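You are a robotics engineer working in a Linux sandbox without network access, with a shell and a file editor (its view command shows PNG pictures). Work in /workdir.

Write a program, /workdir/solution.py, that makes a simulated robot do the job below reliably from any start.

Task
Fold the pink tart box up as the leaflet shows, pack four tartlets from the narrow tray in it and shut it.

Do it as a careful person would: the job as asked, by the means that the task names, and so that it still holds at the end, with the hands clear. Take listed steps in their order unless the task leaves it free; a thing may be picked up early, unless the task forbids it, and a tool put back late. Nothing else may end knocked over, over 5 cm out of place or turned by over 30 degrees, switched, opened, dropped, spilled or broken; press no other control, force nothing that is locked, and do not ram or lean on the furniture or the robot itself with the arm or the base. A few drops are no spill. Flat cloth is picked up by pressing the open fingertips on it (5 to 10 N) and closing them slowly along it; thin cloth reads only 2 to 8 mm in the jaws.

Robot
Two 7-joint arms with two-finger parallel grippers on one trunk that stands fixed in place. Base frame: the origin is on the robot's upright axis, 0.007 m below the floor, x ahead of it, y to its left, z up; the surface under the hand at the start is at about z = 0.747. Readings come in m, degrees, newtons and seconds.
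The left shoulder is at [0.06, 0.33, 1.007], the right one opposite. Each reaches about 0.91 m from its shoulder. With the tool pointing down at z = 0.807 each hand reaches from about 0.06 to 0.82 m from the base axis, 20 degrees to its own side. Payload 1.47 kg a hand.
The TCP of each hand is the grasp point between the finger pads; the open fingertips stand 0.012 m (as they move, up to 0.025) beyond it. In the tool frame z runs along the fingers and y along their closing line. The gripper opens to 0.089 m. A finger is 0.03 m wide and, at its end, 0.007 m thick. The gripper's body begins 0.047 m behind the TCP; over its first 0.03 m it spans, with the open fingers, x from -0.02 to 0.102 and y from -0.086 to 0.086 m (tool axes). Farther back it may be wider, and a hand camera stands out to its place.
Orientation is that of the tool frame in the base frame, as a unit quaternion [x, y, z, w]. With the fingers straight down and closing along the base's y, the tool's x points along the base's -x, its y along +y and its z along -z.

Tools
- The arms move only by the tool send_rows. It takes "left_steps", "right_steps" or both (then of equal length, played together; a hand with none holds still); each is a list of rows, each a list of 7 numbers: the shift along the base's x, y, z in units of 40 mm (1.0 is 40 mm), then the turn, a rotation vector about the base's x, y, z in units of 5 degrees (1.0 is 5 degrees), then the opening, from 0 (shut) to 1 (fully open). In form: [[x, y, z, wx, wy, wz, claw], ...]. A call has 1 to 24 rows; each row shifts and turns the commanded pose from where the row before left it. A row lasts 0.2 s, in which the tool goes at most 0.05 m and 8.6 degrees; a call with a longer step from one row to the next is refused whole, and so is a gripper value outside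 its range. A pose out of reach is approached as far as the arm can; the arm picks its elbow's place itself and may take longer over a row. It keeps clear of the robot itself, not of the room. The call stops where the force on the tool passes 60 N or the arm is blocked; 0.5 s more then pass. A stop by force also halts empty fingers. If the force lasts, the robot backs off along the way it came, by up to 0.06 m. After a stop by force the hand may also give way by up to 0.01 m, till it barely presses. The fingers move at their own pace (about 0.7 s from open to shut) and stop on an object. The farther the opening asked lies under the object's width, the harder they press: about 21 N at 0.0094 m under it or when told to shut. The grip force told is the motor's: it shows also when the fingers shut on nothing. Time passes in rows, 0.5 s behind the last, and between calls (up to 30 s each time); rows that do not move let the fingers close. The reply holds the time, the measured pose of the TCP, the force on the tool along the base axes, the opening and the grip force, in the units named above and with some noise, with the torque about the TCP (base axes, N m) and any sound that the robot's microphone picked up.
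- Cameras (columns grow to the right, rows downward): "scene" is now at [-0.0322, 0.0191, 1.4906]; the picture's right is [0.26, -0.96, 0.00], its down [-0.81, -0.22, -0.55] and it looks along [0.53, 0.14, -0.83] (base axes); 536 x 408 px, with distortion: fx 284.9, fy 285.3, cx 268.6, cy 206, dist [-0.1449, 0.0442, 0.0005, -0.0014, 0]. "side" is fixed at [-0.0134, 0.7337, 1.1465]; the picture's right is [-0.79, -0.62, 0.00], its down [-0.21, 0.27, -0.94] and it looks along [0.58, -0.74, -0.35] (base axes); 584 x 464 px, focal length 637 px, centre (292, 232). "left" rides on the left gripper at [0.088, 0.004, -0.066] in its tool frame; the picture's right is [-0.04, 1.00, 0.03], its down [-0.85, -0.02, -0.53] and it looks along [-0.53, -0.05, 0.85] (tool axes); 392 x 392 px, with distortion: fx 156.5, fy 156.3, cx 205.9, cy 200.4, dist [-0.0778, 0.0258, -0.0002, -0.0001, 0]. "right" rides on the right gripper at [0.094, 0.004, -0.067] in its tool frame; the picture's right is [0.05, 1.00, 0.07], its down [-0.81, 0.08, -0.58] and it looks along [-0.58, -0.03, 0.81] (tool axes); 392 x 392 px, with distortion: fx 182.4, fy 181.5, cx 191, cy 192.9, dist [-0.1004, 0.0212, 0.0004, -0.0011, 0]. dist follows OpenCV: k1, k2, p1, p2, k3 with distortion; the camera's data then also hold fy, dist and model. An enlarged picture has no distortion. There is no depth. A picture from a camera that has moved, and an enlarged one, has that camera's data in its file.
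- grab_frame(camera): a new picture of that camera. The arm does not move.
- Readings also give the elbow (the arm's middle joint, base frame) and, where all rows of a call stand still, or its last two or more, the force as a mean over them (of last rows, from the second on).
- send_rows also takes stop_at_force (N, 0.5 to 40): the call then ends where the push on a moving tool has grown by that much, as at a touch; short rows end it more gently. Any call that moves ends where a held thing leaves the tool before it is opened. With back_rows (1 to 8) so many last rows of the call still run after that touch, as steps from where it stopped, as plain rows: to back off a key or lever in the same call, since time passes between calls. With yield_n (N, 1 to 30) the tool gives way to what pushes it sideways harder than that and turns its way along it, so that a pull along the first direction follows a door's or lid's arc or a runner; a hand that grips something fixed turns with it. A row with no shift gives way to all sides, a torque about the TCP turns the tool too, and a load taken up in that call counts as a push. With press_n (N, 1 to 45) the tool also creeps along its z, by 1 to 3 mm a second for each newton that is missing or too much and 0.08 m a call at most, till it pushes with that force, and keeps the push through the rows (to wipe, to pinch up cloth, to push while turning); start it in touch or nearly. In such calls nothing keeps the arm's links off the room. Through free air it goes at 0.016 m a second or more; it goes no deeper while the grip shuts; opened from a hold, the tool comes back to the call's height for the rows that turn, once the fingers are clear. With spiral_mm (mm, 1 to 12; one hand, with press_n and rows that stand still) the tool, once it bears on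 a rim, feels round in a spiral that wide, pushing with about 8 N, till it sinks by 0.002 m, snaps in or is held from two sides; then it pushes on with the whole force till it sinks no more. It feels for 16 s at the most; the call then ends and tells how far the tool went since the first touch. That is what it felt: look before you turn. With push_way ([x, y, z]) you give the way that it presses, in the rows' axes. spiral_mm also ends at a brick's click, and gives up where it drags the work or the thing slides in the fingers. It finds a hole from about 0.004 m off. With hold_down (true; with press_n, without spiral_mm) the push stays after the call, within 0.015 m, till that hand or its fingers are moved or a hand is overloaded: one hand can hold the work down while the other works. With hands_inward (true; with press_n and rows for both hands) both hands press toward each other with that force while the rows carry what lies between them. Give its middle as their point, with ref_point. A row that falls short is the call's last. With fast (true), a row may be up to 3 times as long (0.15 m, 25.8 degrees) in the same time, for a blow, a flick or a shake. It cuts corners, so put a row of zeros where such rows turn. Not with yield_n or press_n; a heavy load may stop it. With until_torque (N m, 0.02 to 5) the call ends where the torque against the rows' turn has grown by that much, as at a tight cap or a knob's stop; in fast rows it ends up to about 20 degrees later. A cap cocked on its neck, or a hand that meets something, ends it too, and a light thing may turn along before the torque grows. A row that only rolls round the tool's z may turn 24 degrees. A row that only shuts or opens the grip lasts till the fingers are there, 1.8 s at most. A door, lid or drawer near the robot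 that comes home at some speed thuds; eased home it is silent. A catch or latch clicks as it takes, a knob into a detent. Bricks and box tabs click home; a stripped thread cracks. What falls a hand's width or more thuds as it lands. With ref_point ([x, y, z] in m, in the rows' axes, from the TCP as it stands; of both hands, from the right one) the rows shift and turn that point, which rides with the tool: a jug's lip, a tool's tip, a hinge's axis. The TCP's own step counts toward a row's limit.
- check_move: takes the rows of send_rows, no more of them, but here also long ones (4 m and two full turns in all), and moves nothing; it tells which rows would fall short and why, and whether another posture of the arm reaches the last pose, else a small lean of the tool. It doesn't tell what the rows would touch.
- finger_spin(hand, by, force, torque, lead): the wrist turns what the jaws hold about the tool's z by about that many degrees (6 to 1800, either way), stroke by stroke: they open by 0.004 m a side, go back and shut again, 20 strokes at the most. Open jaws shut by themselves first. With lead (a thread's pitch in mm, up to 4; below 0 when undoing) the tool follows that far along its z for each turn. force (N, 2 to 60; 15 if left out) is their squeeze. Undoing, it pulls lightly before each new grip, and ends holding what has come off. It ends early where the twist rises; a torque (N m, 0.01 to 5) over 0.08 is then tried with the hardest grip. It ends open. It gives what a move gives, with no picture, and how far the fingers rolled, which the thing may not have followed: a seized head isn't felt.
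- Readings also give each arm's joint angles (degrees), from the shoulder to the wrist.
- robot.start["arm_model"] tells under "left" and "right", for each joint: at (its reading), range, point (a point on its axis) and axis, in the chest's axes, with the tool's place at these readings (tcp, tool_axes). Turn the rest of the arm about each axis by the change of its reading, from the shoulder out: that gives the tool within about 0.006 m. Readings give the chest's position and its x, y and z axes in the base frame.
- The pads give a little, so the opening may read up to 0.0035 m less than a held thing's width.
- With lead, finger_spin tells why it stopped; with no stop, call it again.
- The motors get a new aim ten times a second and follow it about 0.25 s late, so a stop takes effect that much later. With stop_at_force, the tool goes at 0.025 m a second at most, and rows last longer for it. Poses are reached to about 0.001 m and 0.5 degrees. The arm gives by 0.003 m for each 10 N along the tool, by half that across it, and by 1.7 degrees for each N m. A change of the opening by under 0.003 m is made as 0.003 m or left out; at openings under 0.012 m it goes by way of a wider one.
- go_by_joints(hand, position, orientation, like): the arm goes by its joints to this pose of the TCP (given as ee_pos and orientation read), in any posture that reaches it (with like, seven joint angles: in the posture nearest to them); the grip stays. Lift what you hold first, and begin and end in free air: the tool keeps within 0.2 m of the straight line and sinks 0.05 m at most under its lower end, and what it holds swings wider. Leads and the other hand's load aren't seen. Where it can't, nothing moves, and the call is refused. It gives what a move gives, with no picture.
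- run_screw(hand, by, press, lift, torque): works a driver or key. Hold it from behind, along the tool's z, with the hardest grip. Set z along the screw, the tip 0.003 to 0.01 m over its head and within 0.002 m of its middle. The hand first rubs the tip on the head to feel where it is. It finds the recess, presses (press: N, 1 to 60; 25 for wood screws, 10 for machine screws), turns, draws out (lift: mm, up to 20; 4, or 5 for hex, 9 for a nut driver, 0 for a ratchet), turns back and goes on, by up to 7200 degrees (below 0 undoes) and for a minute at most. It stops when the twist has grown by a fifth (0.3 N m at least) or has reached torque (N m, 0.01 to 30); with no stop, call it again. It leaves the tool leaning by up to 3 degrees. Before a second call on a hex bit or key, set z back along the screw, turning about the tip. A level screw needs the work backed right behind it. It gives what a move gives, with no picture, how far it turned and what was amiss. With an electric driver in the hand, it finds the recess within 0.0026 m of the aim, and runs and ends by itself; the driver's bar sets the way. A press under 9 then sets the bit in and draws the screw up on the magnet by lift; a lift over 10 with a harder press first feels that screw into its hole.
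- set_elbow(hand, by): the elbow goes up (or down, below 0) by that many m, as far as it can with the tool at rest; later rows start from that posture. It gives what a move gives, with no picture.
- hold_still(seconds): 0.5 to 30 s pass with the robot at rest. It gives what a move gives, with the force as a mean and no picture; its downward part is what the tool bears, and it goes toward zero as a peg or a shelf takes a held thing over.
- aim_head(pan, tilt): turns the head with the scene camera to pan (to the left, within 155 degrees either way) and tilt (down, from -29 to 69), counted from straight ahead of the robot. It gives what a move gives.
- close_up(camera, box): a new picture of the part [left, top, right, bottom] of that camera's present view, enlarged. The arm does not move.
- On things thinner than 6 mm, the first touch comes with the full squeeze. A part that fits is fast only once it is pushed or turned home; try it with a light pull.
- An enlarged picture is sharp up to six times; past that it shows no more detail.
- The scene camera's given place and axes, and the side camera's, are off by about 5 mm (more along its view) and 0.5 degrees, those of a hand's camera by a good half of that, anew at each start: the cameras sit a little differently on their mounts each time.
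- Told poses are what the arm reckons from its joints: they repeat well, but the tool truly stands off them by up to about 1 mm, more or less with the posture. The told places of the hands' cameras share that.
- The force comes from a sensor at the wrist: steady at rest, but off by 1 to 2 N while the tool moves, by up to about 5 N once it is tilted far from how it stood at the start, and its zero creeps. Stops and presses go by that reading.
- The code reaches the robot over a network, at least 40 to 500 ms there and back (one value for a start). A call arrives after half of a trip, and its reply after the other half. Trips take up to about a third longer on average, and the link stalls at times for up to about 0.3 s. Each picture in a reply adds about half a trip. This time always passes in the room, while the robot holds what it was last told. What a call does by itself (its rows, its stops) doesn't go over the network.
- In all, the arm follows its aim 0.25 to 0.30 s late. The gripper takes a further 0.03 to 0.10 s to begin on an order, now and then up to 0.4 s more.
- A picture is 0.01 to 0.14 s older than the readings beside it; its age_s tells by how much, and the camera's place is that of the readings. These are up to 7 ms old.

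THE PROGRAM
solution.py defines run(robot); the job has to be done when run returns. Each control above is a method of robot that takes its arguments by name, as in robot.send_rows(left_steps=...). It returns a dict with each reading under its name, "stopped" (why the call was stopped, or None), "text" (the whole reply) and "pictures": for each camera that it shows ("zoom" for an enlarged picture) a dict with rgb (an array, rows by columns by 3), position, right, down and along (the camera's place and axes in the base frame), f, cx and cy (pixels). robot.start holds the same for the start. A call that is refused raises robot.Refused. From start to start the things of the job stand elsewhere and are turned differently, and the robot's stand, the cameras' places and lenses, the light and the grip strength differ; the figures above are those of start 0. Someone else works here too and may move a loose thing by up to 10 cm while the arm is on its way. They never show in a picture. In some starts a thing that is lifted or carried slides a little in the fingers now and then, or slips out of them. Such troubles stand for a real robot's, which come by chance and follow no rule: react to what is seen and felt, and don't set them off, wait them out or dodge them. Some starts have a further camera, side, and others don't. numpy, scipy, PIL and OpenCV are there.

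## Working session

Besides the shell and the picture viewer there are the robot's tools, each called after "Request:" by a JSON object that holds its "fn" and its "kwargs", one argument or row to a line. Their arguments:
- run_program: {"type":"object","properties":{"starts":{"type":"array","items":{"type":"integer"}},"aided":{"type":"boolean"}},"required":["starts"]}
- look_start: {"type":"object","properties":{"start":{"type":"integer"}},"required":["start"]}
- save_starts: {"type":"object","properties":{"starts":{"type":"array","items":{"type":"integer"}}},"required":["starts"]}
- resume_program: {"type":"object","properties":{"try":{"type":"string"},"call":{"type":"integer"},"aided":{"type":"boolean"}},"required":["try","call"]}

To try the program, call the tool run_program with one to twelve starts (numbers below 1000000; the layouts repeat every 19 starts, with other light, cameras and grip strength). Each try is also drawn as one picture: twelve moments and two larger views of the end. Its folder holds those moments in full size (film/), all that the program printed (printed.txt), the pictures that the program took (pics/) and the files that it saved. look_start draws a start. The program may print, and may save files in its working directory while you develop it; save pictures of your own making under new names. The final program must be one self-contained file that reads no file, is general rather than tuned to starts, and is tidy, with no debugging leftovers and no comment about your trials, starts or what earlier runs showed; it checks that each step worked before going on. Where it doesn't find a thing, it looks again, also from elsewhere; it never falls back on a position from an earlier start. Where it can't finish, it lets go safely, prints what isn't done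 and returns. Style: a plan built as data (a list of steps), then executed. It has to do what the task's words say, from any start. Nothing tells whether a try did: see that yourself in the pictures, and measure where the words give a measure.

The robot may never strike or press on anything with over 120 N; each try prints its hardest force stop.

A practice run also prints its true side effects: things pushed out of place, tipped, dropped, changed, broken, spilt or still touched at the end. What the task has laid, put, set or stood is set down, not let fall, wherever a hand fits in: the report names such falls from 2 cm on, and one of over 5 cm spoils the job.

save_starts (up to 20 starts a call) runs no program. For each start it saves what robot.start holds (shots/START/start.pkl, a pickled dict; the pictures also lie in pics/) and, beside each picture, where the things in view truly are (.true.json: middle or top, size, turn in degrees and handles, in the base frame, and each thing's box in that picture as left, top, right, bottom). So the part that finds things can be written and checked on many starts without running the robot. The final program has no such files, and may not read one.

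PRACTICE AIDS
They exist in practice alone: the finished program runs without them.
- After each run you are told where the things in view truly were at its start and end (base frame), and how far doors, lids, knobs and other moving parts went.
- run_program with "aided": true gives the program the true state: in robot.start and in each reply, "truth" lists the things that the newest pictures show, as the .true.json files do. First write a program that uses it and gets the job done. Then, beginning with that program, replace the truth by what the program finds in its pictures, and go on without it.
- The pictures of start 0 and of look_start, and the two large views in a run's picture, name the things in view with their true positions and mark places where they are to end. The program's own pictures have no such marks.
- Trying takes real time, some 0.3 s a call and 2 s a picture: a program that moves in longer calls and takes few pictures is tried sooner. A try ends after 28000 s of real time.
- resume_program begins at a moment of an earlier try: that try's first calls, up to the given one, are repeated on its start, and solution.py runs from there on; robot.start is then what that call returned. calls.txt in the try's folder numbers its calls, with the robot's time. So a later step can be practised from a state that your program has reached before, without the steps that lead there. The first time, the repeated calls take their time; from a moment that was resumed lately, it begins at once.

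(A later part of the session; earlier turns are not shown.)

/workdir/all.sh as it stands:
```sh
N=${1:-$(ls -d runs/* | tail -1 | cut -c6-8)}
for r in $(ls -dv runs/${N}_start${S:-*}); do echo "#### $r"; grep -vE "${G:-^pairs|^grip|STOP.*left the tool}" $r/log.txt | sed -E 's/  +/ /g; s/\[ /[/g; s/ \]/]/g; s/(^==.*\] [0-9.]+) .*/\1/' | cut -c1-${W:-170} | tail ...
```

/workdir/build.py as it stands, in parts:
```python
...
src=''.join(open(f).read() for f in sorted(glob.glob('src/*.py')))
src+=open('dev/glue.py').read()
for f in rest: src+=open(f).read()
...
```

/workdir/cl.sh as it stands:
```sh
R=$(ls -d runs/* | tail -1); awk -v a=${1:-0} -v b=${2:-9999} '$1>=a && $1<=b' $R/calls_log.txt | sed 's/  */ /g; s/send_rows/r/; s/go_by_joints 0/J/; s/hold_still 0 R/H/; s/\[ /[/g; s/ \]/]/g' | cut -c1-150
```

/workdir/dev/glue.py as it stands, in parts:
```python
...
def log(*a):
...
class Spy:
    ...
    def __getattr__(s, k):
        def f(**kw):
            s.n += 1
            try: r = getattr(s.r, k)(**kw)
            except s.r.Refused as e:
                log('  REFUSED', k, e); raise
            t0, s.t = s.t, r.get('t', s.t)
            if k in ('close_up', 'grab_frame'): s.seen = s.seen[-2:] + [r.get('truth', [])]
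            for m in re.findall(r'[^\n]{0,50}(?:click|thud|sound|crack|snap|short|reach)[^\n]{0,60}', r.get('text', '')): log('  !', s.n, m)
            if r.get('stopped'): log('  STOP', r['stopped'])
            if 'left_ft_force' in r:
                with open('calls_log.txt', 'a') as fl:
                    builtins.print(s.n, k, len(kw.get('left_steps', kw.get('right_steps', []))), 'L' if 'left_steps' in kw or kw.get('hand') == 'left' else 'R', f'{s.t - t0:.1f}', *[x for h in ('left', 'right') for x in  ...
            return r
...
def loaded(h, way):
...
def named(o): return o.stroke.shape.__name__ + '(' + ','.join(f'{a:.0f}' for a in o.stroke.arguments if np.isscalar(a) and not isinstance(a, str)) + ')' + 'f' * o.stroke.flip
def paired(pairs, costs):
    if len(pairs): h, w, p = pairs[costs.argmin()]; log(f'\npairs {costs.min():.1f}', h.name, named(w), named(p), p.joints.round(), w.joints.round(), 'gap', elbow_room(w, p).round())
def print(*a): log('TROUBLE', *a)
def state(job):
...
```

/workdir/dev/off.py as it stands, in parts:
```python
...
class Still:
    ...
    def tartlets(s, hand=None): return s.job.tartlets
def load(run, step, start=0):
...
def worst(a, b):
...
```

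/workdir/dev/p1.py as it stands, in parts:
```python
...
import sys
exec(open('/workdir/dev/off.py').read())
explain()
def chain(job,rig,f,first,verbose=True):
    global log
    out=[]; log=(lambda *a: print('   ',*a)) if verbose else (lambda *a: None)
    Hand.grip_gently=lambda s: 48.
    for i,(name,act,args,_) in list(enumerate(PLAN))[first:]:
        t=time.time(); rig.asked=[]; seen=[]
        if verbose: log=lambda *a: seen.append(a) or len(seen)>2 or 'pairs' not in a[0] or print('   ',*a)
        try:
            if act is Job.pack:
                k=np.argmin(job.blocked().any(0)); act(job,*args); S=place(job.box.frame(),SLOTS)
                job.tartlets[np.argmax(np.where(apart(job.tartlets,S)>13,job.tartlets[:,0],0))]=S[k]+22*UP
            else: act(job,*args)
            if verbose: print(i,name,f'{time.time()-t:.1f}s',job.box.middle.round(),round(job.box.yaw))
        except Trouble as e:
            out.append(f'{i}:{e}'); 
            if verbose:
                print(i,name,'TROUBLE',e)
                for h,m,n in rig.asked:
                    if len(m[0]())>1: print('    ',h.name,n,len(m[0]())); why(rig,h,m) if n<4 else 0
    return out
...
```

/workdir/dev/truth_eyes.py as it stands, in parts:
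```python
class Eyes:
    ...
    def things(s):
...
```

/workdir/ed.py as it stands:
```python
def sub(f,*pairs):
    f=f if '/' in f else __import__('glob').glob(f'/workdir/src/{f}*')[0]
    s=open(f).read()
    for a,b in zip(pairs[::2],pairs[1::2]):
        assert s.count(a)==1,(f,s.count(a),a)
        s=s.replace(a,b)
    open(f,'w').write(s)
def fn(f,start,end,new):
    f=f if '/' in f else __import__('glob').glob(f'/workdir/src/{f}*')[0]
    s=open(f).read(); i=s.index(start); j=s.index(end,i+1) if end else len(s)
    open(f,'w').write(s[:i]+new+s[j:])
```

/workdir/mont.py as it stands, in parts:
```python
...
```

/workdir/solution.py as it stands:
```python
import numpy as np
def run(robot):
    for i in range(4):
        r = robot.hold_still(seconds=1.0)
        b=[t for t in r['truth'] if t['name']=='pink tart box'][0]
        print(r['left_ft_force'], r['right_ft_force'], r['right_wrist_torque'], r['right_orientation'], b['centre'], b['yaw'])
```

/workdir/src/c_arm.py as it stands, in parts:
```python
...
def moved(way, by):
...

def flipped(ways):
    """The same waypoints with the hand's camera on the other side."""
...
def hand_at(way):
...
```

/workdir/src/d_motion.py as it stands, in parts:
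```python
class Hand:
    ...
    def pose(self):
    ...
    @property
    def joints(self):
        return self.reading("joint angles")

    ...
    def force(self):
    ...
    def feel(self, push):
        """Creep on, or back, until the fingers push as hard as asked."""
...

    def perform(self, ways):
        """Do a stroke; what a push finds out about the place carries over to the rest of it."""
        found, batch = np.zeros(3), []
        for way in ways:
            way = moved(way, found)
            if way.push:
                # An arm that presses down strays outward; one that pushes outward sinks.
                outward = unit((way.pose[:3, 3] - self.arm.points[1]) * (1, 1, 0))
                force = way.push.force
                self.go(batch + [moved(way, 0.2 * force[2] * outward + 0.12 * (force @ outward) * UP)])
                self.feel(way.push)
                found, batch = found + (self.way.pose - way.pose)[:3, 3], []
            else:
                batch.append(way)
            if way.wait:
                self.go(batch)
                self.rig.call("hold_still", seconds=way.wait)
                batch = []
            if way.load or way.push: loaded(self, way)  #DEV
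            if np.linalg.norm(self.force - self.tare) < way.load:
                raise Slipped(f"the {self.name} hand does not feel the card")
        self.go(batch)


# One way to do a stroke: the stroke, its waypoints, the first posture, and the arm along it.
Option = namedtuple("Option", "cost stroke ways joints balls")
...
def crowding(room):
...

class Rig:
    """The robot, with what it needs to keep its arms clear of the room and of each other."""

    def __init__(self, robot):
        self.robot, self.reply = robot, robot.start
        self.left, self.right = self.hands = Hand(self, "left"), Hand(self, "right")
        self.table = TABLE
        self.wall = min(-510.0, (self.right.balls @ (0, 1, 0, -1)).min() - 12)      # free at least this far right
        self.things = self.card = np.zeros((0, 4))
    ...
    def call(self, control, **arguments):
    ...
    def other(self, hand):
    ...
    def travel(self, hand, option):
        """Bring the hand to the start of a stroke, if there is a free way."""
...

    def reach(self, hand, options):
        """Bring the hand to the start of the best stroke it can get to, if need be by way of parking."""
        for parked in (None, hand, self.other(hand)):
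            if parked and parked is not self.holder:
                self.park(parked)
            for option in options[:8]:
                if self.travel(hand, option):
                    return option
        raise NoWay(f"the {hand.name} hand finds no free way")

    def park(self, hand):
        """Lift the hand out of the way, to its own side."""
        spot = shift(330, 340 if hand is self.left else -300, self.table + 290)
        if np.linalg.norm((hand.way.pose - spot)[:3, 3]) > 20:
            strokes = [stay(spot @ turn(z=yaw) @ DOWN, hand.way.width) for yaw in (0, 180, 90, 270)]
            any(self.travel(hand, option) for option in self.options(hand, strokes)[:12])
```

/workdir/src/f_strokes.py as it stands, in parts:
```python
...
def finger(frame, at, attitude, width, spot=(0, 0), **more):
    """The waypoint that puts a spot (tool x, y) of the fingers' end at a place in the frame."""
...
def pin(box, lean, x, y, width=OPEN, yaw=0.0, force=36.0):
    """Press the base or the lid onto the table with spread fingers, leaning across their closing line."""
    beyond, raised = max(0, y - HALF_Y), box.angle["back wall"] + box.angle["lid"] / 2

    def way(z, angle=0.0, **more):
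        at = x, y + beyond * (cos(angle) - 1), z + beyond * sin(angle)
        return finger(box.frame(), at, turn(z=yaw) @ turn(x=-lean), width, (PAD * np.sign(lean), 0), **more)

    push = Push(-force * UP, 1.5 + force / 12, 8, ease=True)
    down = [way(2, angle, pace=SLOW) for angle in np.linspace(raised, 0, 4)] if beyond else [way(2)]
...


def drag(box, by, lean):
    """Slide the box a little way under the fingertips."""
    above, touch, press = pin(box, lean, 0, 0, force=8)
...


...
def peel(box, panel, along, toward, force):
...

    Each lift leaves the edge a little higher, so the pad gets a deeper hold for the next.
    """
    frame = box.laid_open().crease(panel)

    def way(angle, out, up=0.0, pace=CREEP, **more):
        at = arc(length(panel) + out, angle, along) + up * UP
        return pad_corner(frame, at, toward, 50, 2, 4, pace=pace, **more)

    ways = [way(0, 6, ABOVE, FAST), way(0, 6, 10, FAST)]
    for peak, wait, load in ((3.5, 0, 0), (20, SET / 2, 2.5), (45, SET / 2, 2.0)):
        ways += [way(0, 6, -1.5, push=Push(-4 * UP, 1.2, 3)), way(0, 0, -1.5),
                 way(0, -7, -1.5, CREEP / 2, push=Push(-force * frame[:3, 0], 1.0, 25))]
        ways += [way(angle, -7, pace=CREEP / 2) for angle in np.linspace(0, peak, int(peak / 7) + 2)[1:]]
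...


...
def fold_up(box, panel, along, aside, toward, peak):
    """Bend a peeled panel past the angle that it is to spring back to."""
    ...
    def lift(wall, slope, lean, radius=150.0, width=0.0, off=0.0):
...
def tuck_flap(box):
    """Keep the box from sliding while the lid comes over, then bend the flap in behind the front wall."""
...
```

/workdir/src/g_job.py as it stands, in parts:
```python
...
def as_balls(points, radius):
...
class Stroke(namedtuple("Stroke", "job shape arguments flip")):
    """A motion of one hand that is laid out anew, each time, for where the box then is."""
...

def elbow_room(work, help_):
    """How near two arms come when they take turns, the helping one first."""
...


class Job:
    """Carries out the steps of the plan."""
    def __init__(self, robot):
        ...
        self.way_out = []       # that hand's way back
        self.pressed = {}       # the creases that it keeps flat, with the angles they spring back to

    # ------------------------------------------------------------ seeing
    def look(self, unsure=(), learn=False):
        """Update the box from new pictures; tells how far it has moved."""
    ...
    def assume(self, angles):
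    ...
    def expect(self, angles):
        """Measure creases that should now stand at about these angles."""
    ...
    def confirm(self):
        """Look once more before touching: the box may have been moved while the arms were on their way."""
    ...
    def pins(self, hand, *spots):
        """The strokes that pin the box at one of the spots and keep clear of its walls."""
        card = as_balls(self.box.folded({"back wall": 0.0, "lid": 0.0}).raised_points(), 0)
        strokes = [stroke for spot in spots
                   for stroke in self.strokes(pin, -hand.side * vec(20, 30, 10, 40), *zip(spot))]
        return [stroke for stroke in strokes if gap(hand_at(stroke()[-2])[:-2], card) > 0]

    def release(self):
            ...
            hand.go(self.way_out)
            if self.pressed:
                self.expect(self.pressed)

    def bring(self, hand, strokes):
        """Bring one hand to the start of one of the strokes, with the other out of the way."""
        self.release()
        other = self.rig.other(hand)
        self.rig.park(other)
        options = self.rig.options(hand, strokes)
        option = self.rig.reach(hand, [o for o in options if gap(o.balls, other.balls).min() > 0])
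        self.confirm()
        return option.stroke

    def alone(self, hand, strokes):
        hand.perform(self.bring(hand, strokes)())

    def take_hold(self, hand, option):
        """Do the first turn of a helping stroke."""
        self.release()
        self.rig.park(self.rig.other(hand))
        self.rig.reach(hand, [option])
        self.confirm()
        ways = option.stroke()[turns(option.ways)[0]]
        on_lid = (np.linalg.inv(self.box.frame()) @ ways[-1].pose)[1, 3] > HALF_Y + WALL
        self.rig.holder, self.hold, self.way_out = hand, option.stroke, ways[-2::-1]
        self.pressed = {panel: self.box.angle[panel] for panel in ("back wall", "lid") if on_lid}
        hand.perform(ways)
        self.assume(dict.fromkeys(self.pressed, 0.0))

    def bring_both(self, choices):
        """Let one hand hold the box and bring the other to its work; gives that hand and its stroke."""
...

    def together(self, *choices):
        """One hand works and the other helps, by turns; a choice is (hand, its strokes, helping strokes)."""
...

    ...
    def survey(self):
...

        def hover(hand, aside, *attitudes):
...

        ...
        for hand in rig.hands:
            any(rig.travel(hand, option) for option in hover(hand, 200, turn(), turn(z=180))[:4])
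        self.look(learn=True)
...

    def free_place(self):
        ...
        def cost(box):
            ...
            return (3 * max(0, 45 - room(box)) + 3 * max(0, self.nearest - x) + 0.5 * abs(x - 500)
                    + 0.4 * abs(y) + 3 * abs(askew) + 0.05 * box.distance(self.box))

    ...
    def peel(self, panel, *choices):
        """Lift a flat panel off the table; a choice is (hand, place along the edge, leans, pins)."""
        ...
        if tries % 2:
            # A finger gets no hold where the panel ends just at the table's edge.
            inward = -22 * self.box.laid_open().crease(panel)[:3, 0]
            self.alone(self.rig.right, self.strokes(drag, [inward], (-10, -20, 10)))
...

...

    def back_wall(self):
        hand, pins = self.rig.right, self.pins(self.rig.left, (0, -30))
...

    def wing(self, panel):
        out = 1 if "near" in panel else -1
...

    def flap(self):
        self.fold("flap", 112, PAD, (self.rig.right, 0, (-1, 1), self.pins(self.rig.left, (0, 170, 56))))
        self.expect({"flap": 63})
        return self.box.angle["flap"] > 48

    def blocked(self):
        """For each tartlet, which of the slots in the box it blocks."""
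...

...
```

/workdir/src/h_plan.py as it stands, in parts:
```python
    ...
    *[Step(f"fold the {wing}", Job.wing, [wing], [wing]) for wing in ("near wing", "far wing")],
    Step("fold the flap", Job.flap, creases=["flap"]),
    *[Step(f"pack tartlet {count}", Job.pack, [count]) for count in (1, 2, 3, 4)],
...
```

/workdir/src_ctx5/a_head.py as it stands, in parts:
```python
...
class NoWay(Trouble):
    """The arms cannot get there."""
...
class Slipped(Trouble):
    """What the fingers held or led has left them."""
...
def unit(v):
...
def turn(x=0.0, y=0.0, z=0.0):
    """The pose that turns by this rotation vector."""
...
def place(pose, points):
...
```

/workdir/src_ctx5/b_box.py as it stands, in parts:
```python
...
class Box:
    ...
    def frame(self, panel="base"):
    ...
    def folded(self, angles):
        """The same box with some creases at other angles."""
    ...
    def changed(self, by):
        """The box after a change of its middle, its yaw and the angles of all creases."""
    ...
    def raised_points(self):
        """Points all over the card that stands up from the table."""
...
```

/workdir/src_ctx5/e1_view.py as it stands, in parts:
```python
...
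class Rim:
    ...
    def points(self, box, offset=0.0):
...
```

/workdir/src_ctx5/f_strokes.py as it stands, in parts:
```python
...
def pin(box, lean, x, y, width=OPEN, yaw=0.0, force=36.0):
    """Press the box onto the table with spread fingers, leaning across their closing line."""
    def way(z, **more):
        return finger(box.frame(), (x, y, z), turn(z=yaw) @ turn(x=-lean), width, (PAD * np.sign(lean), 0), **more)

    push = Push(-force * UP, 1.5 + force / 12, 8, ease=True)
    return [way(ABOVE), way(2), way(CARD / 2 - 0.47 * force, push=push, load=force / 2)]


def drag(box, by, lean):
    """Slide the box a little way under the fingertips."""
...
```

View /workdir/v/m.png

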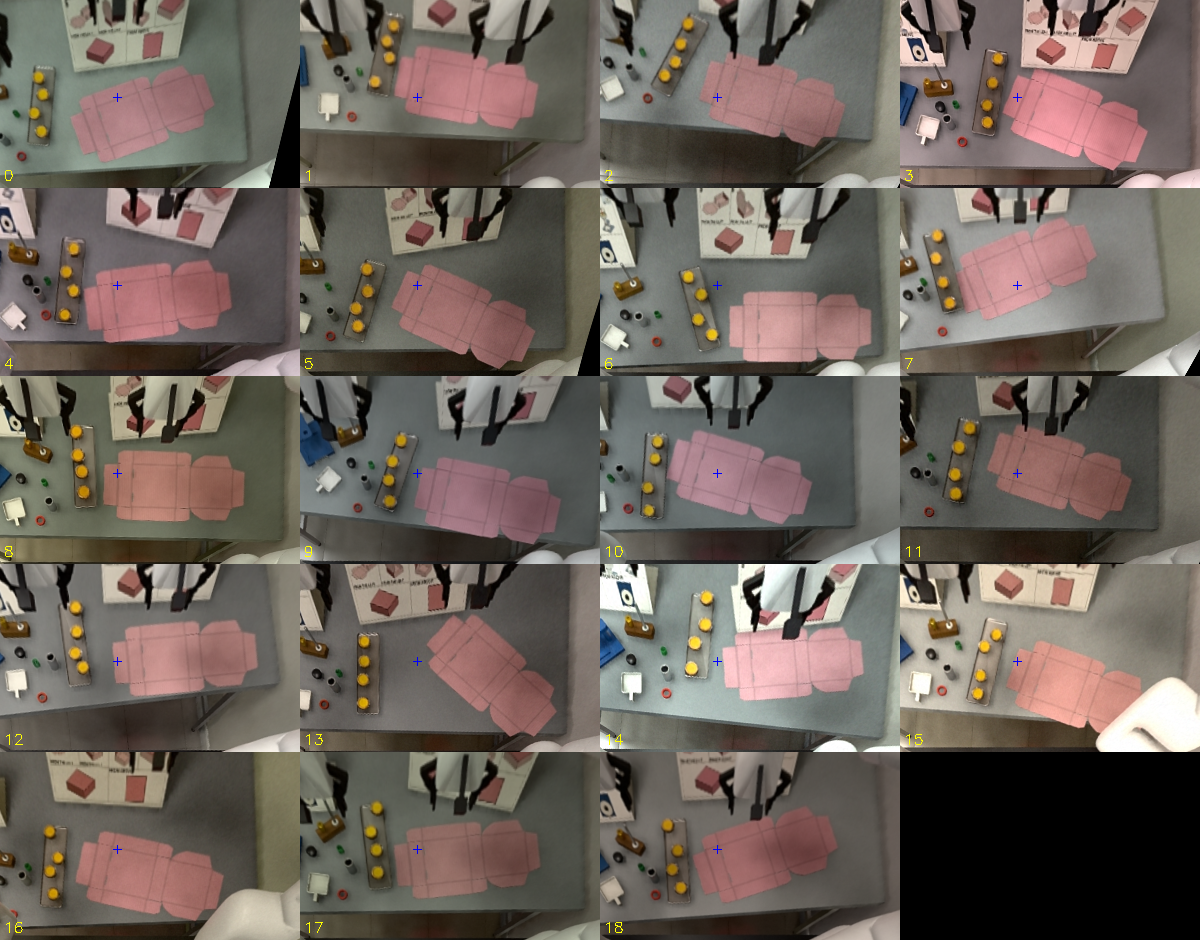

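```bash
cd /workdir
python3 - <<'E'
from ed import *
fn('d_','    def perform','# One way to do','''    def perform(self, ways):
        """Do a stroke; what a push finds out about the place carries over to the rest of it."""
        found, stray, batch = np.zeros(3), np.zeros(3), []
        for way in ways:
            if way.push:
                # An arm that presses down strays outward; one that pushes outward sinks.
                outward = unit((way.pose[:3, 3] - self.arm.points[1]) * (1, 1, 0))
                stray = -0.2 * way.push.force[2] * outward - 0.12 * (way.push.force @ outward) * UP
            way = moved(way, found - stray)
            batch.append(way)
            if way.push or way.wait:
                self.go(batch)
                batch = []
            if way.push:
                self.feel(way.push)
                found += (self.way.pose - way.pose)[:3, 3]
            if way.wait:
                self.rig.call("hold_still", seconds=way.wait)
            if way.load or way.push: loaded(self, way)  #DEV
            if np.linalg.norm(self.force - self.tare) < way.load:
                raise Slipped(f"the {self.name} hand does not feel the card")
        self.go(batch)


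''')
fn('f_','    beyond, raised =','def drag','''    def way(z, **more):
        return finger(box.frame(), (x, y, z), turn(z=yaw) @ turn(x=-lean), width, (PAD * np.sign(lean), 0), **more)

    push = Push(-force * UP, 1.5 + force / 12, 8, ease=True)
    return [way(ABOVE), way(2), way(CARD / 2 - 0.47 * force, push=push, load=force / 2, pause=True)]


''')
sub('f_','''    Each lift leaves the edge a little higher, so the pad gets a deeper hold for the next.
''','''    The finger first feels the height of the card. Each lift then leaves the edge a little
    higher, so that the pad gets a deeper hold for the next.
''','toward, 50, 2, 4, pace','toward, 54, 2, 4, pace',
'''    ways = [way(0, 6, ABOVE, FAST), way(0, 6, 10, FAST)]
''','''    ways = [way(0, 6, ABOVE, FAST), way(0, -12, 10, FAST), way(0, -12, push=Push(-4 * UP, 0.8, 4)),
            way(0, -12, 5), way(0, 6, 5, SLOW)]
''','''        ways += [way(0, 6, -1.5, push=Push(-4 * UP, 1.2, 3)), way(0, 0, -1.5),
                 way(0, -7, -1.5,''','''        ways += [way(0, 6, -1.3), way(0, 0, -1.3),
                 way(0, -7, -1.3,''')
sub('g_','''        self.pressed = {}       # the creases that it keeps flat, with the angles they spring back to
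''','','''self.box.folded({"back wall": 0.0, "lid": 0.0}).raised_points(), 0)
        strokes''','''XX
        strokes''','''        card = as_balls(XX
''','','[:-2], card) > 0]','[:-2], self.rig.card) > 0]','''            if self.pressed:
                self.expect(self.pressed)
''','','''        on_lid = (np.linalg.inv(self.box.frame()) @ ways[-1].pose)[1, 3] > HALF_Y + WALL
''','','''        self.pressed = {panel: self.box.angle[panel] for panel in ("back wall", "lid") if on_lid}
''','','''        self.assume(dict.fromkeys(self.pressed, 0.0))
''','','''def elbow_room(''','''def cheapest(things, cost):
    """The things whose cost is finite, the cheapest first."""
    costs = np.array([cost(thing) for thing in things])
    return [things[i] for i in np.argsort(costs)[:np.isfinite(costs).sum()]]


def elbow_room(''','''+ 0.4 * abs(y) +''','''+ 0.4 * max(0, abs(y + 60) - 60) +''',
'''            # A finger gets no hold where the panel ends just at the table's edge.
''','''            # The table's edge may be in the finger's way.
''')
fn('g_','    def bring_both','    def together','''    def join(self, hand, options):
        """Bring a hand to its work beside the other; gives the stroke that it has got to, if any."""
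        others = self.rig.other(hand).balls
        options = cheapest(options, lambda option: option.cost + crowding(gap(option.balls, others).min()))
        return next((option.stroke for option in options[:8] if self.rig.travel(hand, option)), None)

    def bring_both(self, choices):
        """Let one hand hold the box and bring the other to its work; gives that hand and its stroke."""
        rig, pairs = self.rig, []
        for hand, strokes, helps in choices:
            helper, works = rig.other(hand), rig.options(hand, strokes)[:24]
            stroke = rig.holder is helper and self.hold in helps and self.join(hand, works)
            if stroke:
                return hand, stroke
            pairs += product([hand], [works], rig.options(helper, helps)[:40])

        def cost(pair):
            _, works, help_ = pair
            return help_.cost + min((work.cost + crowding(elbow_room(work, help_)) for work in works), default=np.inf)

        paired(pairs)  #DEV
        for hand, works, help_ in cheapest(pairs, cost)[:6]:
            stroke = self.take_hold(rig.other(hand), help_) and self.join(hand, works)
            if stroke:
                return hand, stroke
        raise NoWay("the hands do not both fit at the box")

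''')
sub('g_','''        """Do the first turn of a helping stroke."""
''','''        """Do the first turn of a helping stroke, if the hand can get there."""
''','''        self.rig.reach(hand, [option])
        self.confirm()''','''        if not self.rig.reach(hand, [option]):
            return False
        self.confirm()''','''        hand.perform(ways)

    def join''','''        hand.perform(ways)
        return True

    def join''','''        return next((option.stroke for option in options[:8] if self.rig.travel(hand, option)), None)''','''        return self.rig.reach(hand, options)''')
fn('g_','    def bring(','    def alone','''    def bring(self, hand, strokes):
        """Bring one hand to the start of one of the strokes, with the other out of the way."""
        self.release()
        self.rig.park(self.rig.other(hand))
        stroke = self.join(hand, self.rig.options(hand, strokes))
        if not stroke:
            raise NoWay(f"the {hand.name} hand finds no free way")
        self.confirm()
        return stroke

''')
fn('g_','    def join','    def bring_both','')
sub('g_','self.join(hand, self.rig.options','self.rig.reach(hand, self.rig.options','helps and self.join(hand, works)','helps and rig.reach(hand, works)','help_) and self.join(hand, works)','help_) and rig.reach(hand, works)',
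'''            any(rig.travel(hand, option) for option in hover(hand, 200, turn(), turn(z=180))[:4])''','''            rig.reach(hand, hover(hand, 200, turn(), turn(z=180)))''')
fn('g_','def cheapest','def elbow_room','')
fn('d_','    def reach','    def park','''    def reach(self, hand, options):
        """Bring the hand to the start of the best stroke that it can do beside the other; gives that stroke."""
        others = self.other(hand).balls
        options = cheapest(options, lambda option: option.cost + crowding(gap(option.balls, others).min()))
        for detour, option in product((False, True), options[:8]):
            if detour:
                self.park(hand)
            if self.travel(hand, option):
                return option.stroke
        return None

''')
sub('d_','class Rig:','''def cheapest(things, cost):
    """The things whose cost is finite, the cheapest first."""
    costs = np.array([cost(thing) for thing in things])
    return [things[i] for i in np.argsort(costs)[:np.isfinite(costs).sum()]]


class Rig:''')
fn('g_','    def back_wall','    def wing','''    def lift_lid(self, course):
        self.together((self.rig.right, self.strokes(raise_wall, ["back wall"], [WALL + LID], [48], (-1, 1), [course]),
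                       self.pins(self.rig.left, (0, -30))))

    def back_wall(self):
        """Crease the back wall, and lay the lid down again so that the table backs it for the wings."""
        self.peel("flap", (self.rig.right, 0, (-1, 1), self.pins(self.rig.left, (0, -30))))
        self.lift_lid([(92, 100, 0.5), (0, 75, SET / 2)])
        self.expect({"back wall": 0, "flap": 38})
        return self.box.angle["flap"] > 20

''')
fn('g_','    def flap','    def blocked','''    def flap(self):
        self.lift_lid([(0, 116, SET), (92, 118, SET), (35, 100, 0)])
        self.expect({"back wall": 31, "lid": 0, "flap": 63})
        return self.box.angle["back wall"] > 15 and self.box.angle["flap"] > 48

''')
sub('h_','''Step("fold the flap", Job.flap, creases=["flap"])''','''Step("fold the flap and stand the lid up", Job.flap, creases=BACK)''')
fn('dev/glue.py','def paired','def print','''def paired(pairs):
    P = [(w.cost + p.cost + crowding(elbow_room(w, p)), h, w, p) for h, ws, p in pairs for w in ws[:8]]
    if P: c, h, w, p = min(P, key=lambda q: q[0]); log(f'\\npairs {c:.1f}', h.name, named(w), named(p), p.joints.round(), w.joints.round(), 'gap', elbow_room(w, p).round())
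''')
sub('dev/glue.py',"log('  STOP', r['stopped'])","log('\\n  STOP', r['stopped'])")
sub('dev/off.py','def paired(pairs, costs):\n','''def paired(pairs):
    pairs = [(h, w, p) for h, ws, p in pairs for w in ws]; costs = np.array([w.cost + p.cost + crowding(elbow_room(w, p)) for h, w, p in pairs])
''')
E
grep -n "def survey" -A24 src/g_job.py | grep reach; python3 dev/p1.py 71 12 10 2>&1 | tail -30
```

```text
178-            rig.reach(hand, hover(hand, 160, turn(y=-20) @ turn(z=90)))
183-            rig.reach(hand, hover(hand, 200, turn(), turn(z=180)))
10 make room round the lid 2.0s [ 500. -113.  740.] 182
    pairs 2.0 right peel(0,-1,8)f pin(-20,0,-30) gap 182.0
11 raise the back wall and the lid 2.2s [ 500. -113.  740.] 182
    pairs 8.1 right peel(76,1,8) pin(-40,-34,205,56) gap 12.0
12 fold the near wing 1.3s [ 500. -113.  740.] 182
    pairs 6.5 right peel(-76,-1,8) pin(-40,22,205,56) gap 5.0
13 fold the far wing 1.2s [ 500. -113.  740.] 182
    pairs 1.1 right raise_wall(226,48,-1) pin(-20,0,-30) gap 59.0
14 fold the flap and stand the lid up 1.2s [ 500. -113.  740.] 182
15 pack tartlet 1 3.3s [ 500. -113.  740.] 182
16 pack tartlet 2 3.2s [ 500. -113.  740.] 182
17 pack tartlet 3 1.7s [ 500. -113.  740.] 182
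18 pack tartlet 4 2.8s [ 500. -113.  740.] 182
19 shut the lid TROUBLE the hands do not both fit at the box
     right 5 17
     left 0 10
       left 0 False things=-5@2
12 ['19:the hands do not both fit at the box'] [ 500. -173.  740.] 182 -> [ 500. -113.  740.] 182
```

```bash
cd /workdir && cat > dev/t.py <<'E'
exec(open('/workdir/dev/off.py').read())
job,rig,f=load(71,9,12)
job.box=job.box.changed(vec(0,60,0,0)); job.tartlets=job.tartlets[:0]; job.look()
ways=tuck_flap(job.box)
inv=np.linalg.inv(job.box.frame())
for w in ways[:5]:
    b=hand_at(w)[:-4]; d,(i,j)=worst(b,rig.things); print(d,i,place(inv,b[i,:3]).round(),b[i,3],place(inv,rig.things[j,:3]).round(),rig.things[j,3])
E
python3 dev/t.py; python3 - <<'E'
import json,glob
for f in glob.glob('/workdir/shots/12/pics/*scene.true.json'):
    d=json.load(open(f))
    for t in (d if isinstance(d,list) else d['things']):
        if not t['name'].startswith('pink'): print(t['name'],t.get('centre') or t.get('top'),t.get('size'))
E
```

```text
40 4 [  -0. -257.   98.] 27.0 [ -18. -319.   70.] 4.0
40 4 [   0. -252.   53.] 27.0 [ -18. -319.   70.] 4.0
53 4 [   0. -239.   53.] 27.0 [ -18. -319.   70.] 4.0
16 4 [   0. -277.   58.] 27.0 [ -18. -319.   70.] 4.0
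57 4 [   0. -254.  153.] 27.0 [ -44. -312.  105.] 4.0
tartlet [0.478, 0.125, 0.755] [0.05, 0.052, 0.024]
tartlet [0.616, 0.15, 0.755] [0.05, 0.052, 0.024]
tartlet [0.533, 0.156, 0.755] [0.05, 0.052, 0.024]
tartlet [0.711, 0.155, 0.755] [0.05, 0.052, 0.024]
pump barrel [0.498, 0.242, 0.765] [0.033, 0.033, 0.051]
```

```bash
cd /workdir && python3 - <<'E'
from ed import *
sub('dev/p1.py','=S[k]+22*UP','=S[k]+22*UP; job.look()')
E
python3 dev/p1.py 71 12 10 2>&1 | tail -4; X="CHEAT=True;TRIES=3" python3 build.py 10 19 71:12
```

```text
18 pack tartlet 4 3.1s [ 500. -113.  740.] 182
    pairs 3.7 right lead_lid(12) tuck_flap() gap 69.0
19 shut the lid 0.6s [ 500. -113.  740.] 182
12 [] [ 500. -173.  740.] 182 -> [ 500. -113.  740.] 182
resume 071_start12 295
```

Request:
{"fn": "resume_program", "kwargs": {
  "try": "071_start12",
  "call": 295,
  "aided": true
}}

```text
start 12: the program ran to its end; ended at 732 s after 187 calls; force stops 0; side effects: none; picture: runs/072_start12/film.png
truly, at the start (base frame, m): pink tart box middle [0.527, -0.195, 0.74], turned -175.0 degrees; tartlet middle [0.478, 0.125, 0.755], turned -68.0 degrees; pink tart box inside top [0.527, -0.197, 0.741], turned -175.0 degrees; tartlet middle [0.616, 0.15, 0.755], turned 0.0 degrees; tartlet middle [0.533, 0.156, 0.755], turned -179.0 degrees; tartlet middle [0.711, 0.155, 0.755], turned -173.0 degrees; pink tart box front wall middle [0.517, -0.079, 0.74], turned to -0.0 degrees (shut 90.0, open 0.0); pink tart box right front ear middle [0.405, -0.089, 0.74], turned to -0.0 degrees (shut 90.0, open 0.0); pink tart box wall top middle [0.514, -0.05, 0.74], turned to -0.0 degrees (shut 90.0, open 0.0); pink tart box right side middle [0.414, -0.205, 0.74], turned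 to -0.0 degrees (shut 90.0, open 0.0); pink tart box inner wall middle [0.512, -0.021, 0.74], turned to -0.0 degrees (shut 90.0, open 0.0); pump barrel middle [0.498, 0.242, 0.765], turned -75.0 degrees; pink tart box left front ear middle [0.629, -0.07, 0.74], turned to -0.0 degrees (shut 90.0, open 0.0); pink tart box left side middle [0.64, -0.186, 0.74], turned to -0.0 degrees (shut 90.0, open 0.0); pink tart box back wall middle [0.537, -0.312, 0.74], turned to -0.0 degrees (shut 90.0, open 0.0); pink tart box right back ear middle [0.424, -0.321, 0.74], turned to 0.0 degrees (shut 90.0, open 0.0)
truly, at the end (base frame, m): pink tart box middle [0.482, -0.111, 0.74], turned -177.0 degrees; tartlet middle [0.478, 0.125, 0.755], turned -68.0 degrees; pink tart box inside top [0.482, -0.112, 0.741], turned -177.0 degrees; tartlet middle [0.616, 0.15, 0.755], turned 0.0 degrees; tartlet middle [0.533, 0.156, 0.755], turned -179.0 degrees; tartlet middle [0.711, 0.155, 0.755], turned -173.0 degrees; pink tart box right side middle [0.396, -0.115, 0.767], turned to 89.3 degrees (shut 90.0, open 0.0); pink tart box right back ear middle [0.429, -0.203, 0.767], turned to 85.9 degrees (shut 90.0, open 0.0); pink tart box wall top middle [0.478, -0.023, 0.794], turned to 90.5 degrees (shut 90.0, open 0.0); pink tart box left side middle [0.568, -0.107, 0.767], turned to 89.3 degrees (shut 90.0, open 0.0); pink tart box left back ear middle [0.544, -0.198, 0.767], turned to 84.2 degrees (shut 90.0, open 0.0); pink tart box inner wall middle [0.478, -0.026, 0.768], turned to 88.7 degrees (shut 90.0, open 0.0); pink tart box front wall middle [0.478, -0.021, 0.767], turned to 89.5 degrees (shut 90.0, open 0.0); pink tart box right front ear middle [0.421, -0.026, 0.767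], turned to 89.6 degrees (shut 90.0, open 0.0); pink tart box back wall middle [0.487, -0.227, 0.74], turned to 0.6 degrees (shut 90.0, open 0.0); pink tart box lid middle [0.493, -0.34, 0.74], turned to -0.8 degrees (shut 90.0, open 0.0)
truly, parts that move: pink tart box front wall turns from 90 (shut) to 0 (open) degrees: -0 at the start, -0 to 90.5 on the way, 89.5 at the end; pink tart box right front ear turns from 90 (shut) to 0 (open) degrees: -0 at the start, -0 to 90.9 on the way, 89.6 at the end; pink tart box wall top turns from 90 (shut) to 0 (open) degrees: -0 at the start, -0 to 92.1 on the way, 90.5 at the end; pink tart box right side turns from 90 (shut) to 0 (open) degrees: -0 at the start, -0 to 89.4 on the way, 89.3 at the end; pink tart box inner wall turns from 90 (shut) to 0 (open) degrees: -0 at the start, -0 to 126.4 on the way, 88.7 at the end; pink tart box left front ear turns from 90 (shut) to 0 (open) degrees: -0 at the start, -0 to 90.9 on the way, 89.6 at the end; pink tart box left side turns from 90 (shut) to 0 (open) degrees: -0 at the start, -0 to 89.4 on the way, 89.3 at the end; pink tart box back wall turns from 90 (shut) to 0 (open) degrees: -0 at the start, -0.6 to 87.8 on the way, 0.6 at the end
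```

```bash
cd /workdir && W=230 G='^$|STOP.*left the tool' bash all.sh
```

```text
#### runs/072_start12
 look 308 0.81 [0.4 -5.8 0.8 -0.5] 
== 10 make room round the lid True t=459 real=21 call=309 [499.4 -120.1 740.4] 181.7
pairs 1.9 right peel(0,-1,8)f pin(-20,0,-30) [32. 28. 10. 106. 18. 34. -62.] [2. 6. -20. 134. 20. 30. 145.] gap 182.0
 look 315 0.78 [-0.3 0.9 0.8 -0.] 
(1.4,32.7)0.0/-0.0/-0.0 (0.4,3.5)-0.0/-0.0/-0.0 (7.2,1.9)-0.0/-0.0/-0.0 (7.9,2.2)-0.0/-0.0/1.2 (7.3,0.4)-0.0/-0.0/19.4 (8.4,0.4)-0.0/-0.0/7.9 (3.0,0.9)-0.0/-0.0/51.6 look 341 0.93 [-0.1 0.9 0.8 0.1] f=24/26
 look 355 0.92 [-0.2 0.8 0.8 0.1] bw=3/4 f=32/35
== 11 raise the back wall and the lid True t=546 real=156 call=356 [501.1 -112.4 740.4] 182.3
pairs 8.0 right peel(76,1,8) pin(-40,-34,205,56) [43. 59. 11. 60. 29. 34. -62.] [-11. -15. 6. 155. 23. 41. 63.] gap 12.0
(4.8,32.1)0.1 look 376 0.62 [-0.5 0.4 0.8 -0.8] 
(0.9,3.9)-0.0 (7.3,3.1)-0.0 (7.2,1.6)0.0 (6.3,-0.5)17.5 (7.3,0.4)2.7 (5.8,2.1)44.8 look 397 0.63 [-0.3 -0.2 0.7 -0.7] nw=17/21
 look 402 0.61 [0. 0.4 0.7 -1.4] 
(3.2,9.1)131.2 
 STOP stopped in row 4 (left hand): the arm was blocked; the commanded pose is now the measured one
TROUBLE fold the near wing: the left hand stopped in row 4 (left hand): the arm was blocked; the commanded pose is now the measured one
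 look 412 0.65 [-1.2 1.2 0.7 -0.5] nw=76/75
pairs 5.4 right fold_up(76,40,1,165) pin(-40,-34,205,56) [42. 59. 13. 60. 28. 33. -62.] [-21. -19. 7. 153. 25. 46. 48.] gap 21.0
 look 416 0.65 [-1.2 0.7 0.7 -0.4] 
(5.1,31.8)75.4 look 427 0.61 [-0.4 0.9 0.7 -1.1] 
(0.5,2.2)159.0 TROUBLE fold the near wing: the right hand does not feel the card
 look 437 0.64 [-0.5 -3.1 0.7 -0.9] nw=75/93
pairs 5.4 right fold_up(76,40,1,165) pin(-40,-34,205,56) [41. 60. 14. 60. 25. 33. -61.] [-14. -19. -1. 153. 22. 45. 51.] gap 21.0
 look 441 0.61 [-0.7 -2.3 0.7 -0.9] 
(4.7,31.8)92.6 look 452 0.66 [-0.4 0.6 0.7 -0.8] 
(1.8,1.8)159.3 look 458 0.64 [-0.5 0.2 0.7 -0.5] nw=93/95
== 12 fold the near wing True t=701 real=397 call=459 [504.3 -113.5 740.3] 182.1
TROUBLE fold the far wing: the hands do not both fit at the box
 look 466 0.63 [-0.6 -3.6 0.7 -0.7] fw=2/0
 look 473 0.66 [-0.4 -5.5 0.9 -0.8] 
(0.7,6.7)0.2 look 478 0.68 [-0.1 -5.7 0.9 -0.7] 
TROUBLE fold the far wing: the hands do not both fit at the box
 look 481 0.68 [-0.1 -5.8 0.8 -0.7] fw=-6/-6
TROUBLE fold the far wing: the hands do not both fit at the box
== 13 fold the far wing False t=728 real=428 call=482 [481.9 -116.5 740.3] 182.0
```

```bash
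cd /workdir && bash cl.sh 398 409; bash cl.sh 423 433; python3 - <<'E'
import pickle,glob
from PIL import Image
for n in (402,427,478):
    d=pickle.load(open(f'/workdir/runs/072_start12/look{n:04d}.pkl','rb'))
    for k,v in enumerate(d['views']): Image.fromarray(v['rgb']).save(f'/workdir/v/l{n}_{k}.png')
E
python3 mont.py v/m.png 3 300 v/l402_0.png v/l427_0.png v/l478_0.png
```

```text
398 J R 2.9 [546. -311.3 765.7] [2.3 -0.5 30.1] 58.8 [397. -363.5 856.7] [-0.5 0.4 0.3] 54.0
399 r 1 R 1.0 [546. -311.3 765.7] [2.3 -0.2 30.] 58.8 [396.8 -363.2 857.] [-0.4 0.5 0.3] 49.9
403 r 24 R 6.9 [551.3 -307.9 765.] [6.4 1.4 28.] 58.8 [467.4 -362.9 782.9] [-3.9 0.8 9.5] 23.6
404 H 4.8 [551.3 -307.9 765.1] [6.5 1.5 28.1] 58.3 [467.5 -362.9 782.8] [-3.6 0.7 9.4] 23.6
405 r 5 R 1.6 [549. -309.1 766.4] [0.4 0. 3.3] 55.6 [436.7 -363.5 802.5] [-0.3 0.1 0.5] 21.6
406 r 4 L 2.1 [547.9 -310.9 766.7] [0.3 0.3 3.3] 55.6 [436.8 -363.4 802.4] [-0.3 0.3 0.3] 21.6
407 r 4 R 1.8 [548.9 -311. 767.2] [0.6 -0.1 4.2] 55.2 [428.9 -379.9 865.6] [-0.4 0.4 0.6] 29.5
408 J R 1.9 [549. -311. 767.3] [0.6 -0.5 4.4] 55.2 [329.9 -299.9 1029.9] [-0.1 0.3 0.5] 29.5
409 r 3 L 1.6 [541.5 -311.1 850.] [0.3 -0.2 0.7] 55.2 [330.1 -299.5 1029.7] [-0.2 0.3 0.2] 29.5
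423 J R 1.8 [542.6 -313.6 766.] [-2.3 1.4 32.2] 58.3 [400.5 -365.2 880.7] [-0.4 0.1 0.5] 29.5
424 r 1 R 1.6 [542.5 -313.6 766.] [-2.4 1.4 32.4] 58.3 [401.3 -364.9 880.8] [-0.6 0.2 0.6] 32.9
428 r 24 R 6.9 [542.3 -313.6 766.] [-3.3 2.1 32.9] 58.3 [464.7 -364.9 780.4] [-0.5 -0.1 3.1] 21.1
429 H 4.7 [542.3 -313.6 766.] [-2.8 1.6 32.5] 58.3 [464.7 -364.9 780.] [-0.4 -0.3 2.8] 21.1
430 r 4 R 2.5 [542.5 -313.7 766.] [-2.3 1.7 32.4] 58.3 [456.7 -380.4 842.9] [-0.3 0.1 0.3] 30.0
431 J R 1.9 [542.6 -313.9 766.] [-2.3 1.4 32.3] 58.0 [330.3 -299.7 1029.5] [-0.2 0.4 0.7] 30.0
432 r 3 L 1.3 [541.2 -313.3 849.4] [0.2 0. 0.6] 54.8 [330.7 -299.8 1029.2] [-0.2 0.5 0.6] 30.0
433 r 1 R 1.9 [541.4 -313.3 849.7] [0. 0.1 0.9] 54.8 [329.5 -299.7 1030.1] [-0.1 0.4 0.6] 30.0
(1182, 300)
```

View /workdir/v/m.png

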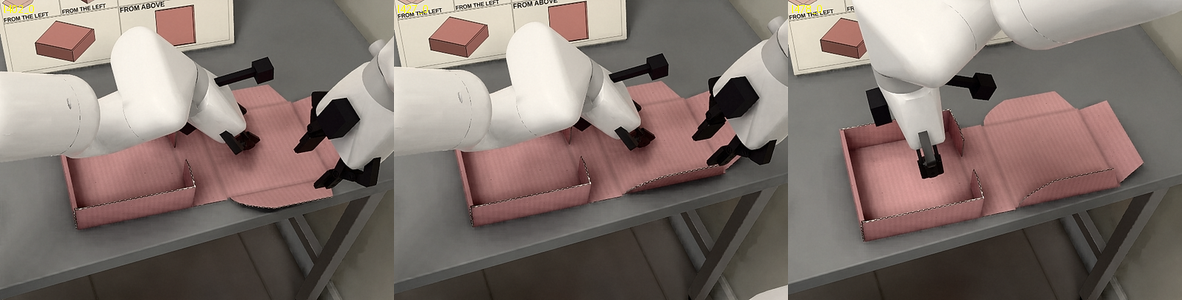

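```bash
cd /workdir && cat > dev/t.py <<'E'
exec(open('/workdir/dev/off.py').read())
job,rig,f=load(72,11,12)
b0=job.box.folded({'back wall':0,'lid':0}); rig.things=rig.things[:0]; rig.wall=-600
for panel,other in (('far wing',94),('far wing',0),('near wing',94),('near wing',0)):
  out=1 if 'near' in panel else -1; R={}
  for pos in ((505,-115),(425,-57),(470,-145)):
    job.box=b0.folded({'near wing' if out<0 else 'far wing':other}); job.box.middle=vec(*pos,740); job.assume({})
    works=rig.options(rig.right,job.strokes(peel,[panel],[76*out],[out],[8]))[:8]; w2=rig.options(rig.right,job.strokes(fold_up,[panel],[76*out],[25],[out],[165]))[:8]
    card=np.vstack([as_balls(job.box.folded({panel:a}).raised_points(),0) for a in (110,130,150)])
    for a in product((-30,-40),-out*vec(0,12,24,36,48),[205],(40,56,76),(-15,0,15,30,45)):
        s=Stroke(job,pin,a,False); c=gap(hand_at(s()[-2])[:-2],card)
        if c<0: continue
        H=rig.options(rig.left,[s])[:3]
        R.setdefault(a,[round(c)]).append(round(max([min(max(elbow_room(w,h) for w in works),max(elbow_room(w,h) for w in w2)) for h in H],default=-99)))
  print(panel,other)
  for a in sorted(R,key=lambda a:-min(R[a][1:])-a[3]/2)[:7]: print('  ',np.array(a),R[a])
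E
time python3 dev/t.py
```

```text
far wing 94
   [-40.  48. 205.  76.   0.] [1, 19, 19, 19]
   [-40.  48. 205.  76.  15.] [4, 19, 19, 19]
   [-40.  48. 205.  76.  30.] [3, 16, 16, 16]
   [-30.  48. 205.  76.  15.] [2, 10, 10, 10]
   [-30.  48. 205.  76.   0.] [1, 8, 8, 8]
   [-40.  24. 205.  56.   0.] [2, 6, 6, 6]
   [-40.  12. 205.  76.   0.] [4, -5, -5, -5]
far wing 0
   [-40.  48. 205.  76.   0.] [6, 19, 19, 19]
   [-40.  48. 205.  76.  15.] [10, 19, 19, 19]
   [-40.  48. 205.  76.  30.] [18, 16, 16, 16]
   [-40.  48. 205.  76.  45.] [30, 14, 14, 14]
   [-40.  48. 205.  56.  15.] [10, 23, 23, 23]
   [-40.  36. 205.  76.   0.] [8, 11, 11, 11]
   [-30.  48. 205.  76.  15.] [30, 10, 10, 10]Traceback (most recent call last):
  File "/workdir/dev/t.py", line 14, in <module>
    R.setdefault(a,[round(c)]).append(round(max([min(max(elbow_room(w,h) for w in works),max(elbow_room(w,h) for w in w2)) for h in H],default=-99)))
                                                                                         ~~~^^^^^^^^^^^^^^^^^^^^^^^^^^^^^
ValueError: max() iterable argument is empty

real	0m20.044s
user	0m20.166s
sys	0m0.060s
```

```bash
cd /workdir && cat > dev/t.py <<'E'
exec(open('/workdir/dev/off.py').read())
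job,rig,f=load(72,11,12)
b0=job.box.folded({'back wall':0,'lid':0})
for panel,other in (('far wing',94),('near wing',0)):
  out=1 if 'near' in panel else -1
  job.box=b0.folded({'near wing' if out<0 else 'far wing':other})
  card=np.vstack([as_balls(job.box.folded({panel:a}).raised_points(),0) for a in (110,130,150)])
  for al,x,y,w,yaw in ((76,22,205,56,0),(76,34,205,56,0),(76,40,205,64,0),(88,22,205,56,0),(88,34,205,56,0),(88,40,205,64,0),(88,34,205,56,20),(100,34,215,56,0)):
    h=hand_at(pin(job.box,-40,-out*x,y,w,yaw)[-2]); r=[worst(h[:-2],card)]
    for S in (peel(job.box,panel,al*out,out,8),fold_up(job.box,panel,al*out,104-al,out,165)):
        for s in (S,flipped(S)): r.append(worst(np.array([hand_at(q) for q in s]),h))
    print(panel,al,x,y,w,yaw,r)
E
time python3 dev/t.py
```

```text
far wing 76 22 205 56 0 [(4, [14, 152]), (6, [30, 17, 13]), (6, [30, 16, 13]), (6, [16, 17, 17]), (6, [16, 16, 17])]
far wing 76 34 205 56 0 [(-8, [14, 152]), (9, [2, 13, 13]), (9, [2, 12, 13]), (14, [16, 17, 17]), (14, [16, 16, 17])]
far wing 76 40 205 64 0 [(-13, [14, 152]), (10, [2, 13, 13]), (10, [2, 12, 13]), (16, [16, 17, 17]), (16, [16, 16, 17])]
far wing 88 22 205 56 0 [(4, [14, 152]), (17, [30, 17, 13]), (17, [30, 16, 13]), (6, [16, 17, 17]), (6, [16, 16, 17])]
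far wing 88 34 205 56 0 [(-8, [14, 152]), (20, [2, 13, 13]), (20, [2, 12, 13]), (14, [16, 17, 17]), (14, [16, 16, 17])]
far wing 88 40 205 64 0 [(-13, [14, 152]), (22, [2, 13, 13]), (22, [2, 12, 13]), (16, [16, 17, 17]), (16, [16, 16, 17])]
far wing 88 34 205 56 20 [(-10, [14, 151]), (30, [30, 13, 4]), (30, [30, 12, 4]), (17, [16, 9, 4]), (17, [16, 8, 4])]
far wing 100 34 215 56 0 [(-8, [14, 151]), (22, [2, 13, 13]), (22, [2, 12, 13]), (9, [16, 17, 17]), (9, [16, 16, 17])]
near wing 76 22 205 56 0 [(13, [6, 78]), (6, [30, 17, 12]), (6, [30, 16, 12]), (6, [16, 17, 16]), (6, [16, 16, 16])]
near wing 76 34 205 56 0 [(9, [6, 77]), (9, [2, 13, 12]), (9, [2, 12, 12]), (14, [16, 17, 16]), (14, [16, 16, 16])]
near wing 76 40 205 64 0 [(6, [6, 77]), (10, [2, 13, 12]), (10, [2, 12, 12]), (16, [16, 17, 16]), (16, [16, 16, 16])]
near wing 88 22 205 56 0 [(13, [6, 78]), (17, [30, 17, 12]), (17, [30, 16, 12]), (6, [16, 17, 16]), (6, [16, 16, 16])]
near wing 88 34 205 56 0 [(9, [6, 77]), (20, [2, 13, 12]), (20, [2, 12, 12]), (14, [16, 17, 16]), (14, [16, 16, 16])]
near wing 88 40 205 64 0 [(6, [6, 77]), (22, [2, 13, 12]), (22, [2, 12, 12]), (16, [16, 17, 16]), (16, [16, 16, 16])]
near wing 88 34 205 56 20 [(13, [12, 327]), (-2, [2, 13, 12]), (-2, [2, 12, 12]), (8, [17, 17, 12]), (7, [16, 4, 8])]
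near wing 100 34 215 56 0 [(15, [6, 77]), (22, [2, 13, 12]), (22, [2, 12, 12]), (9, [16, 17, 16]), (9, [16, 16, 16])]
real	0m0.456s
user	0m0.625s
sys	0m0.032s
```

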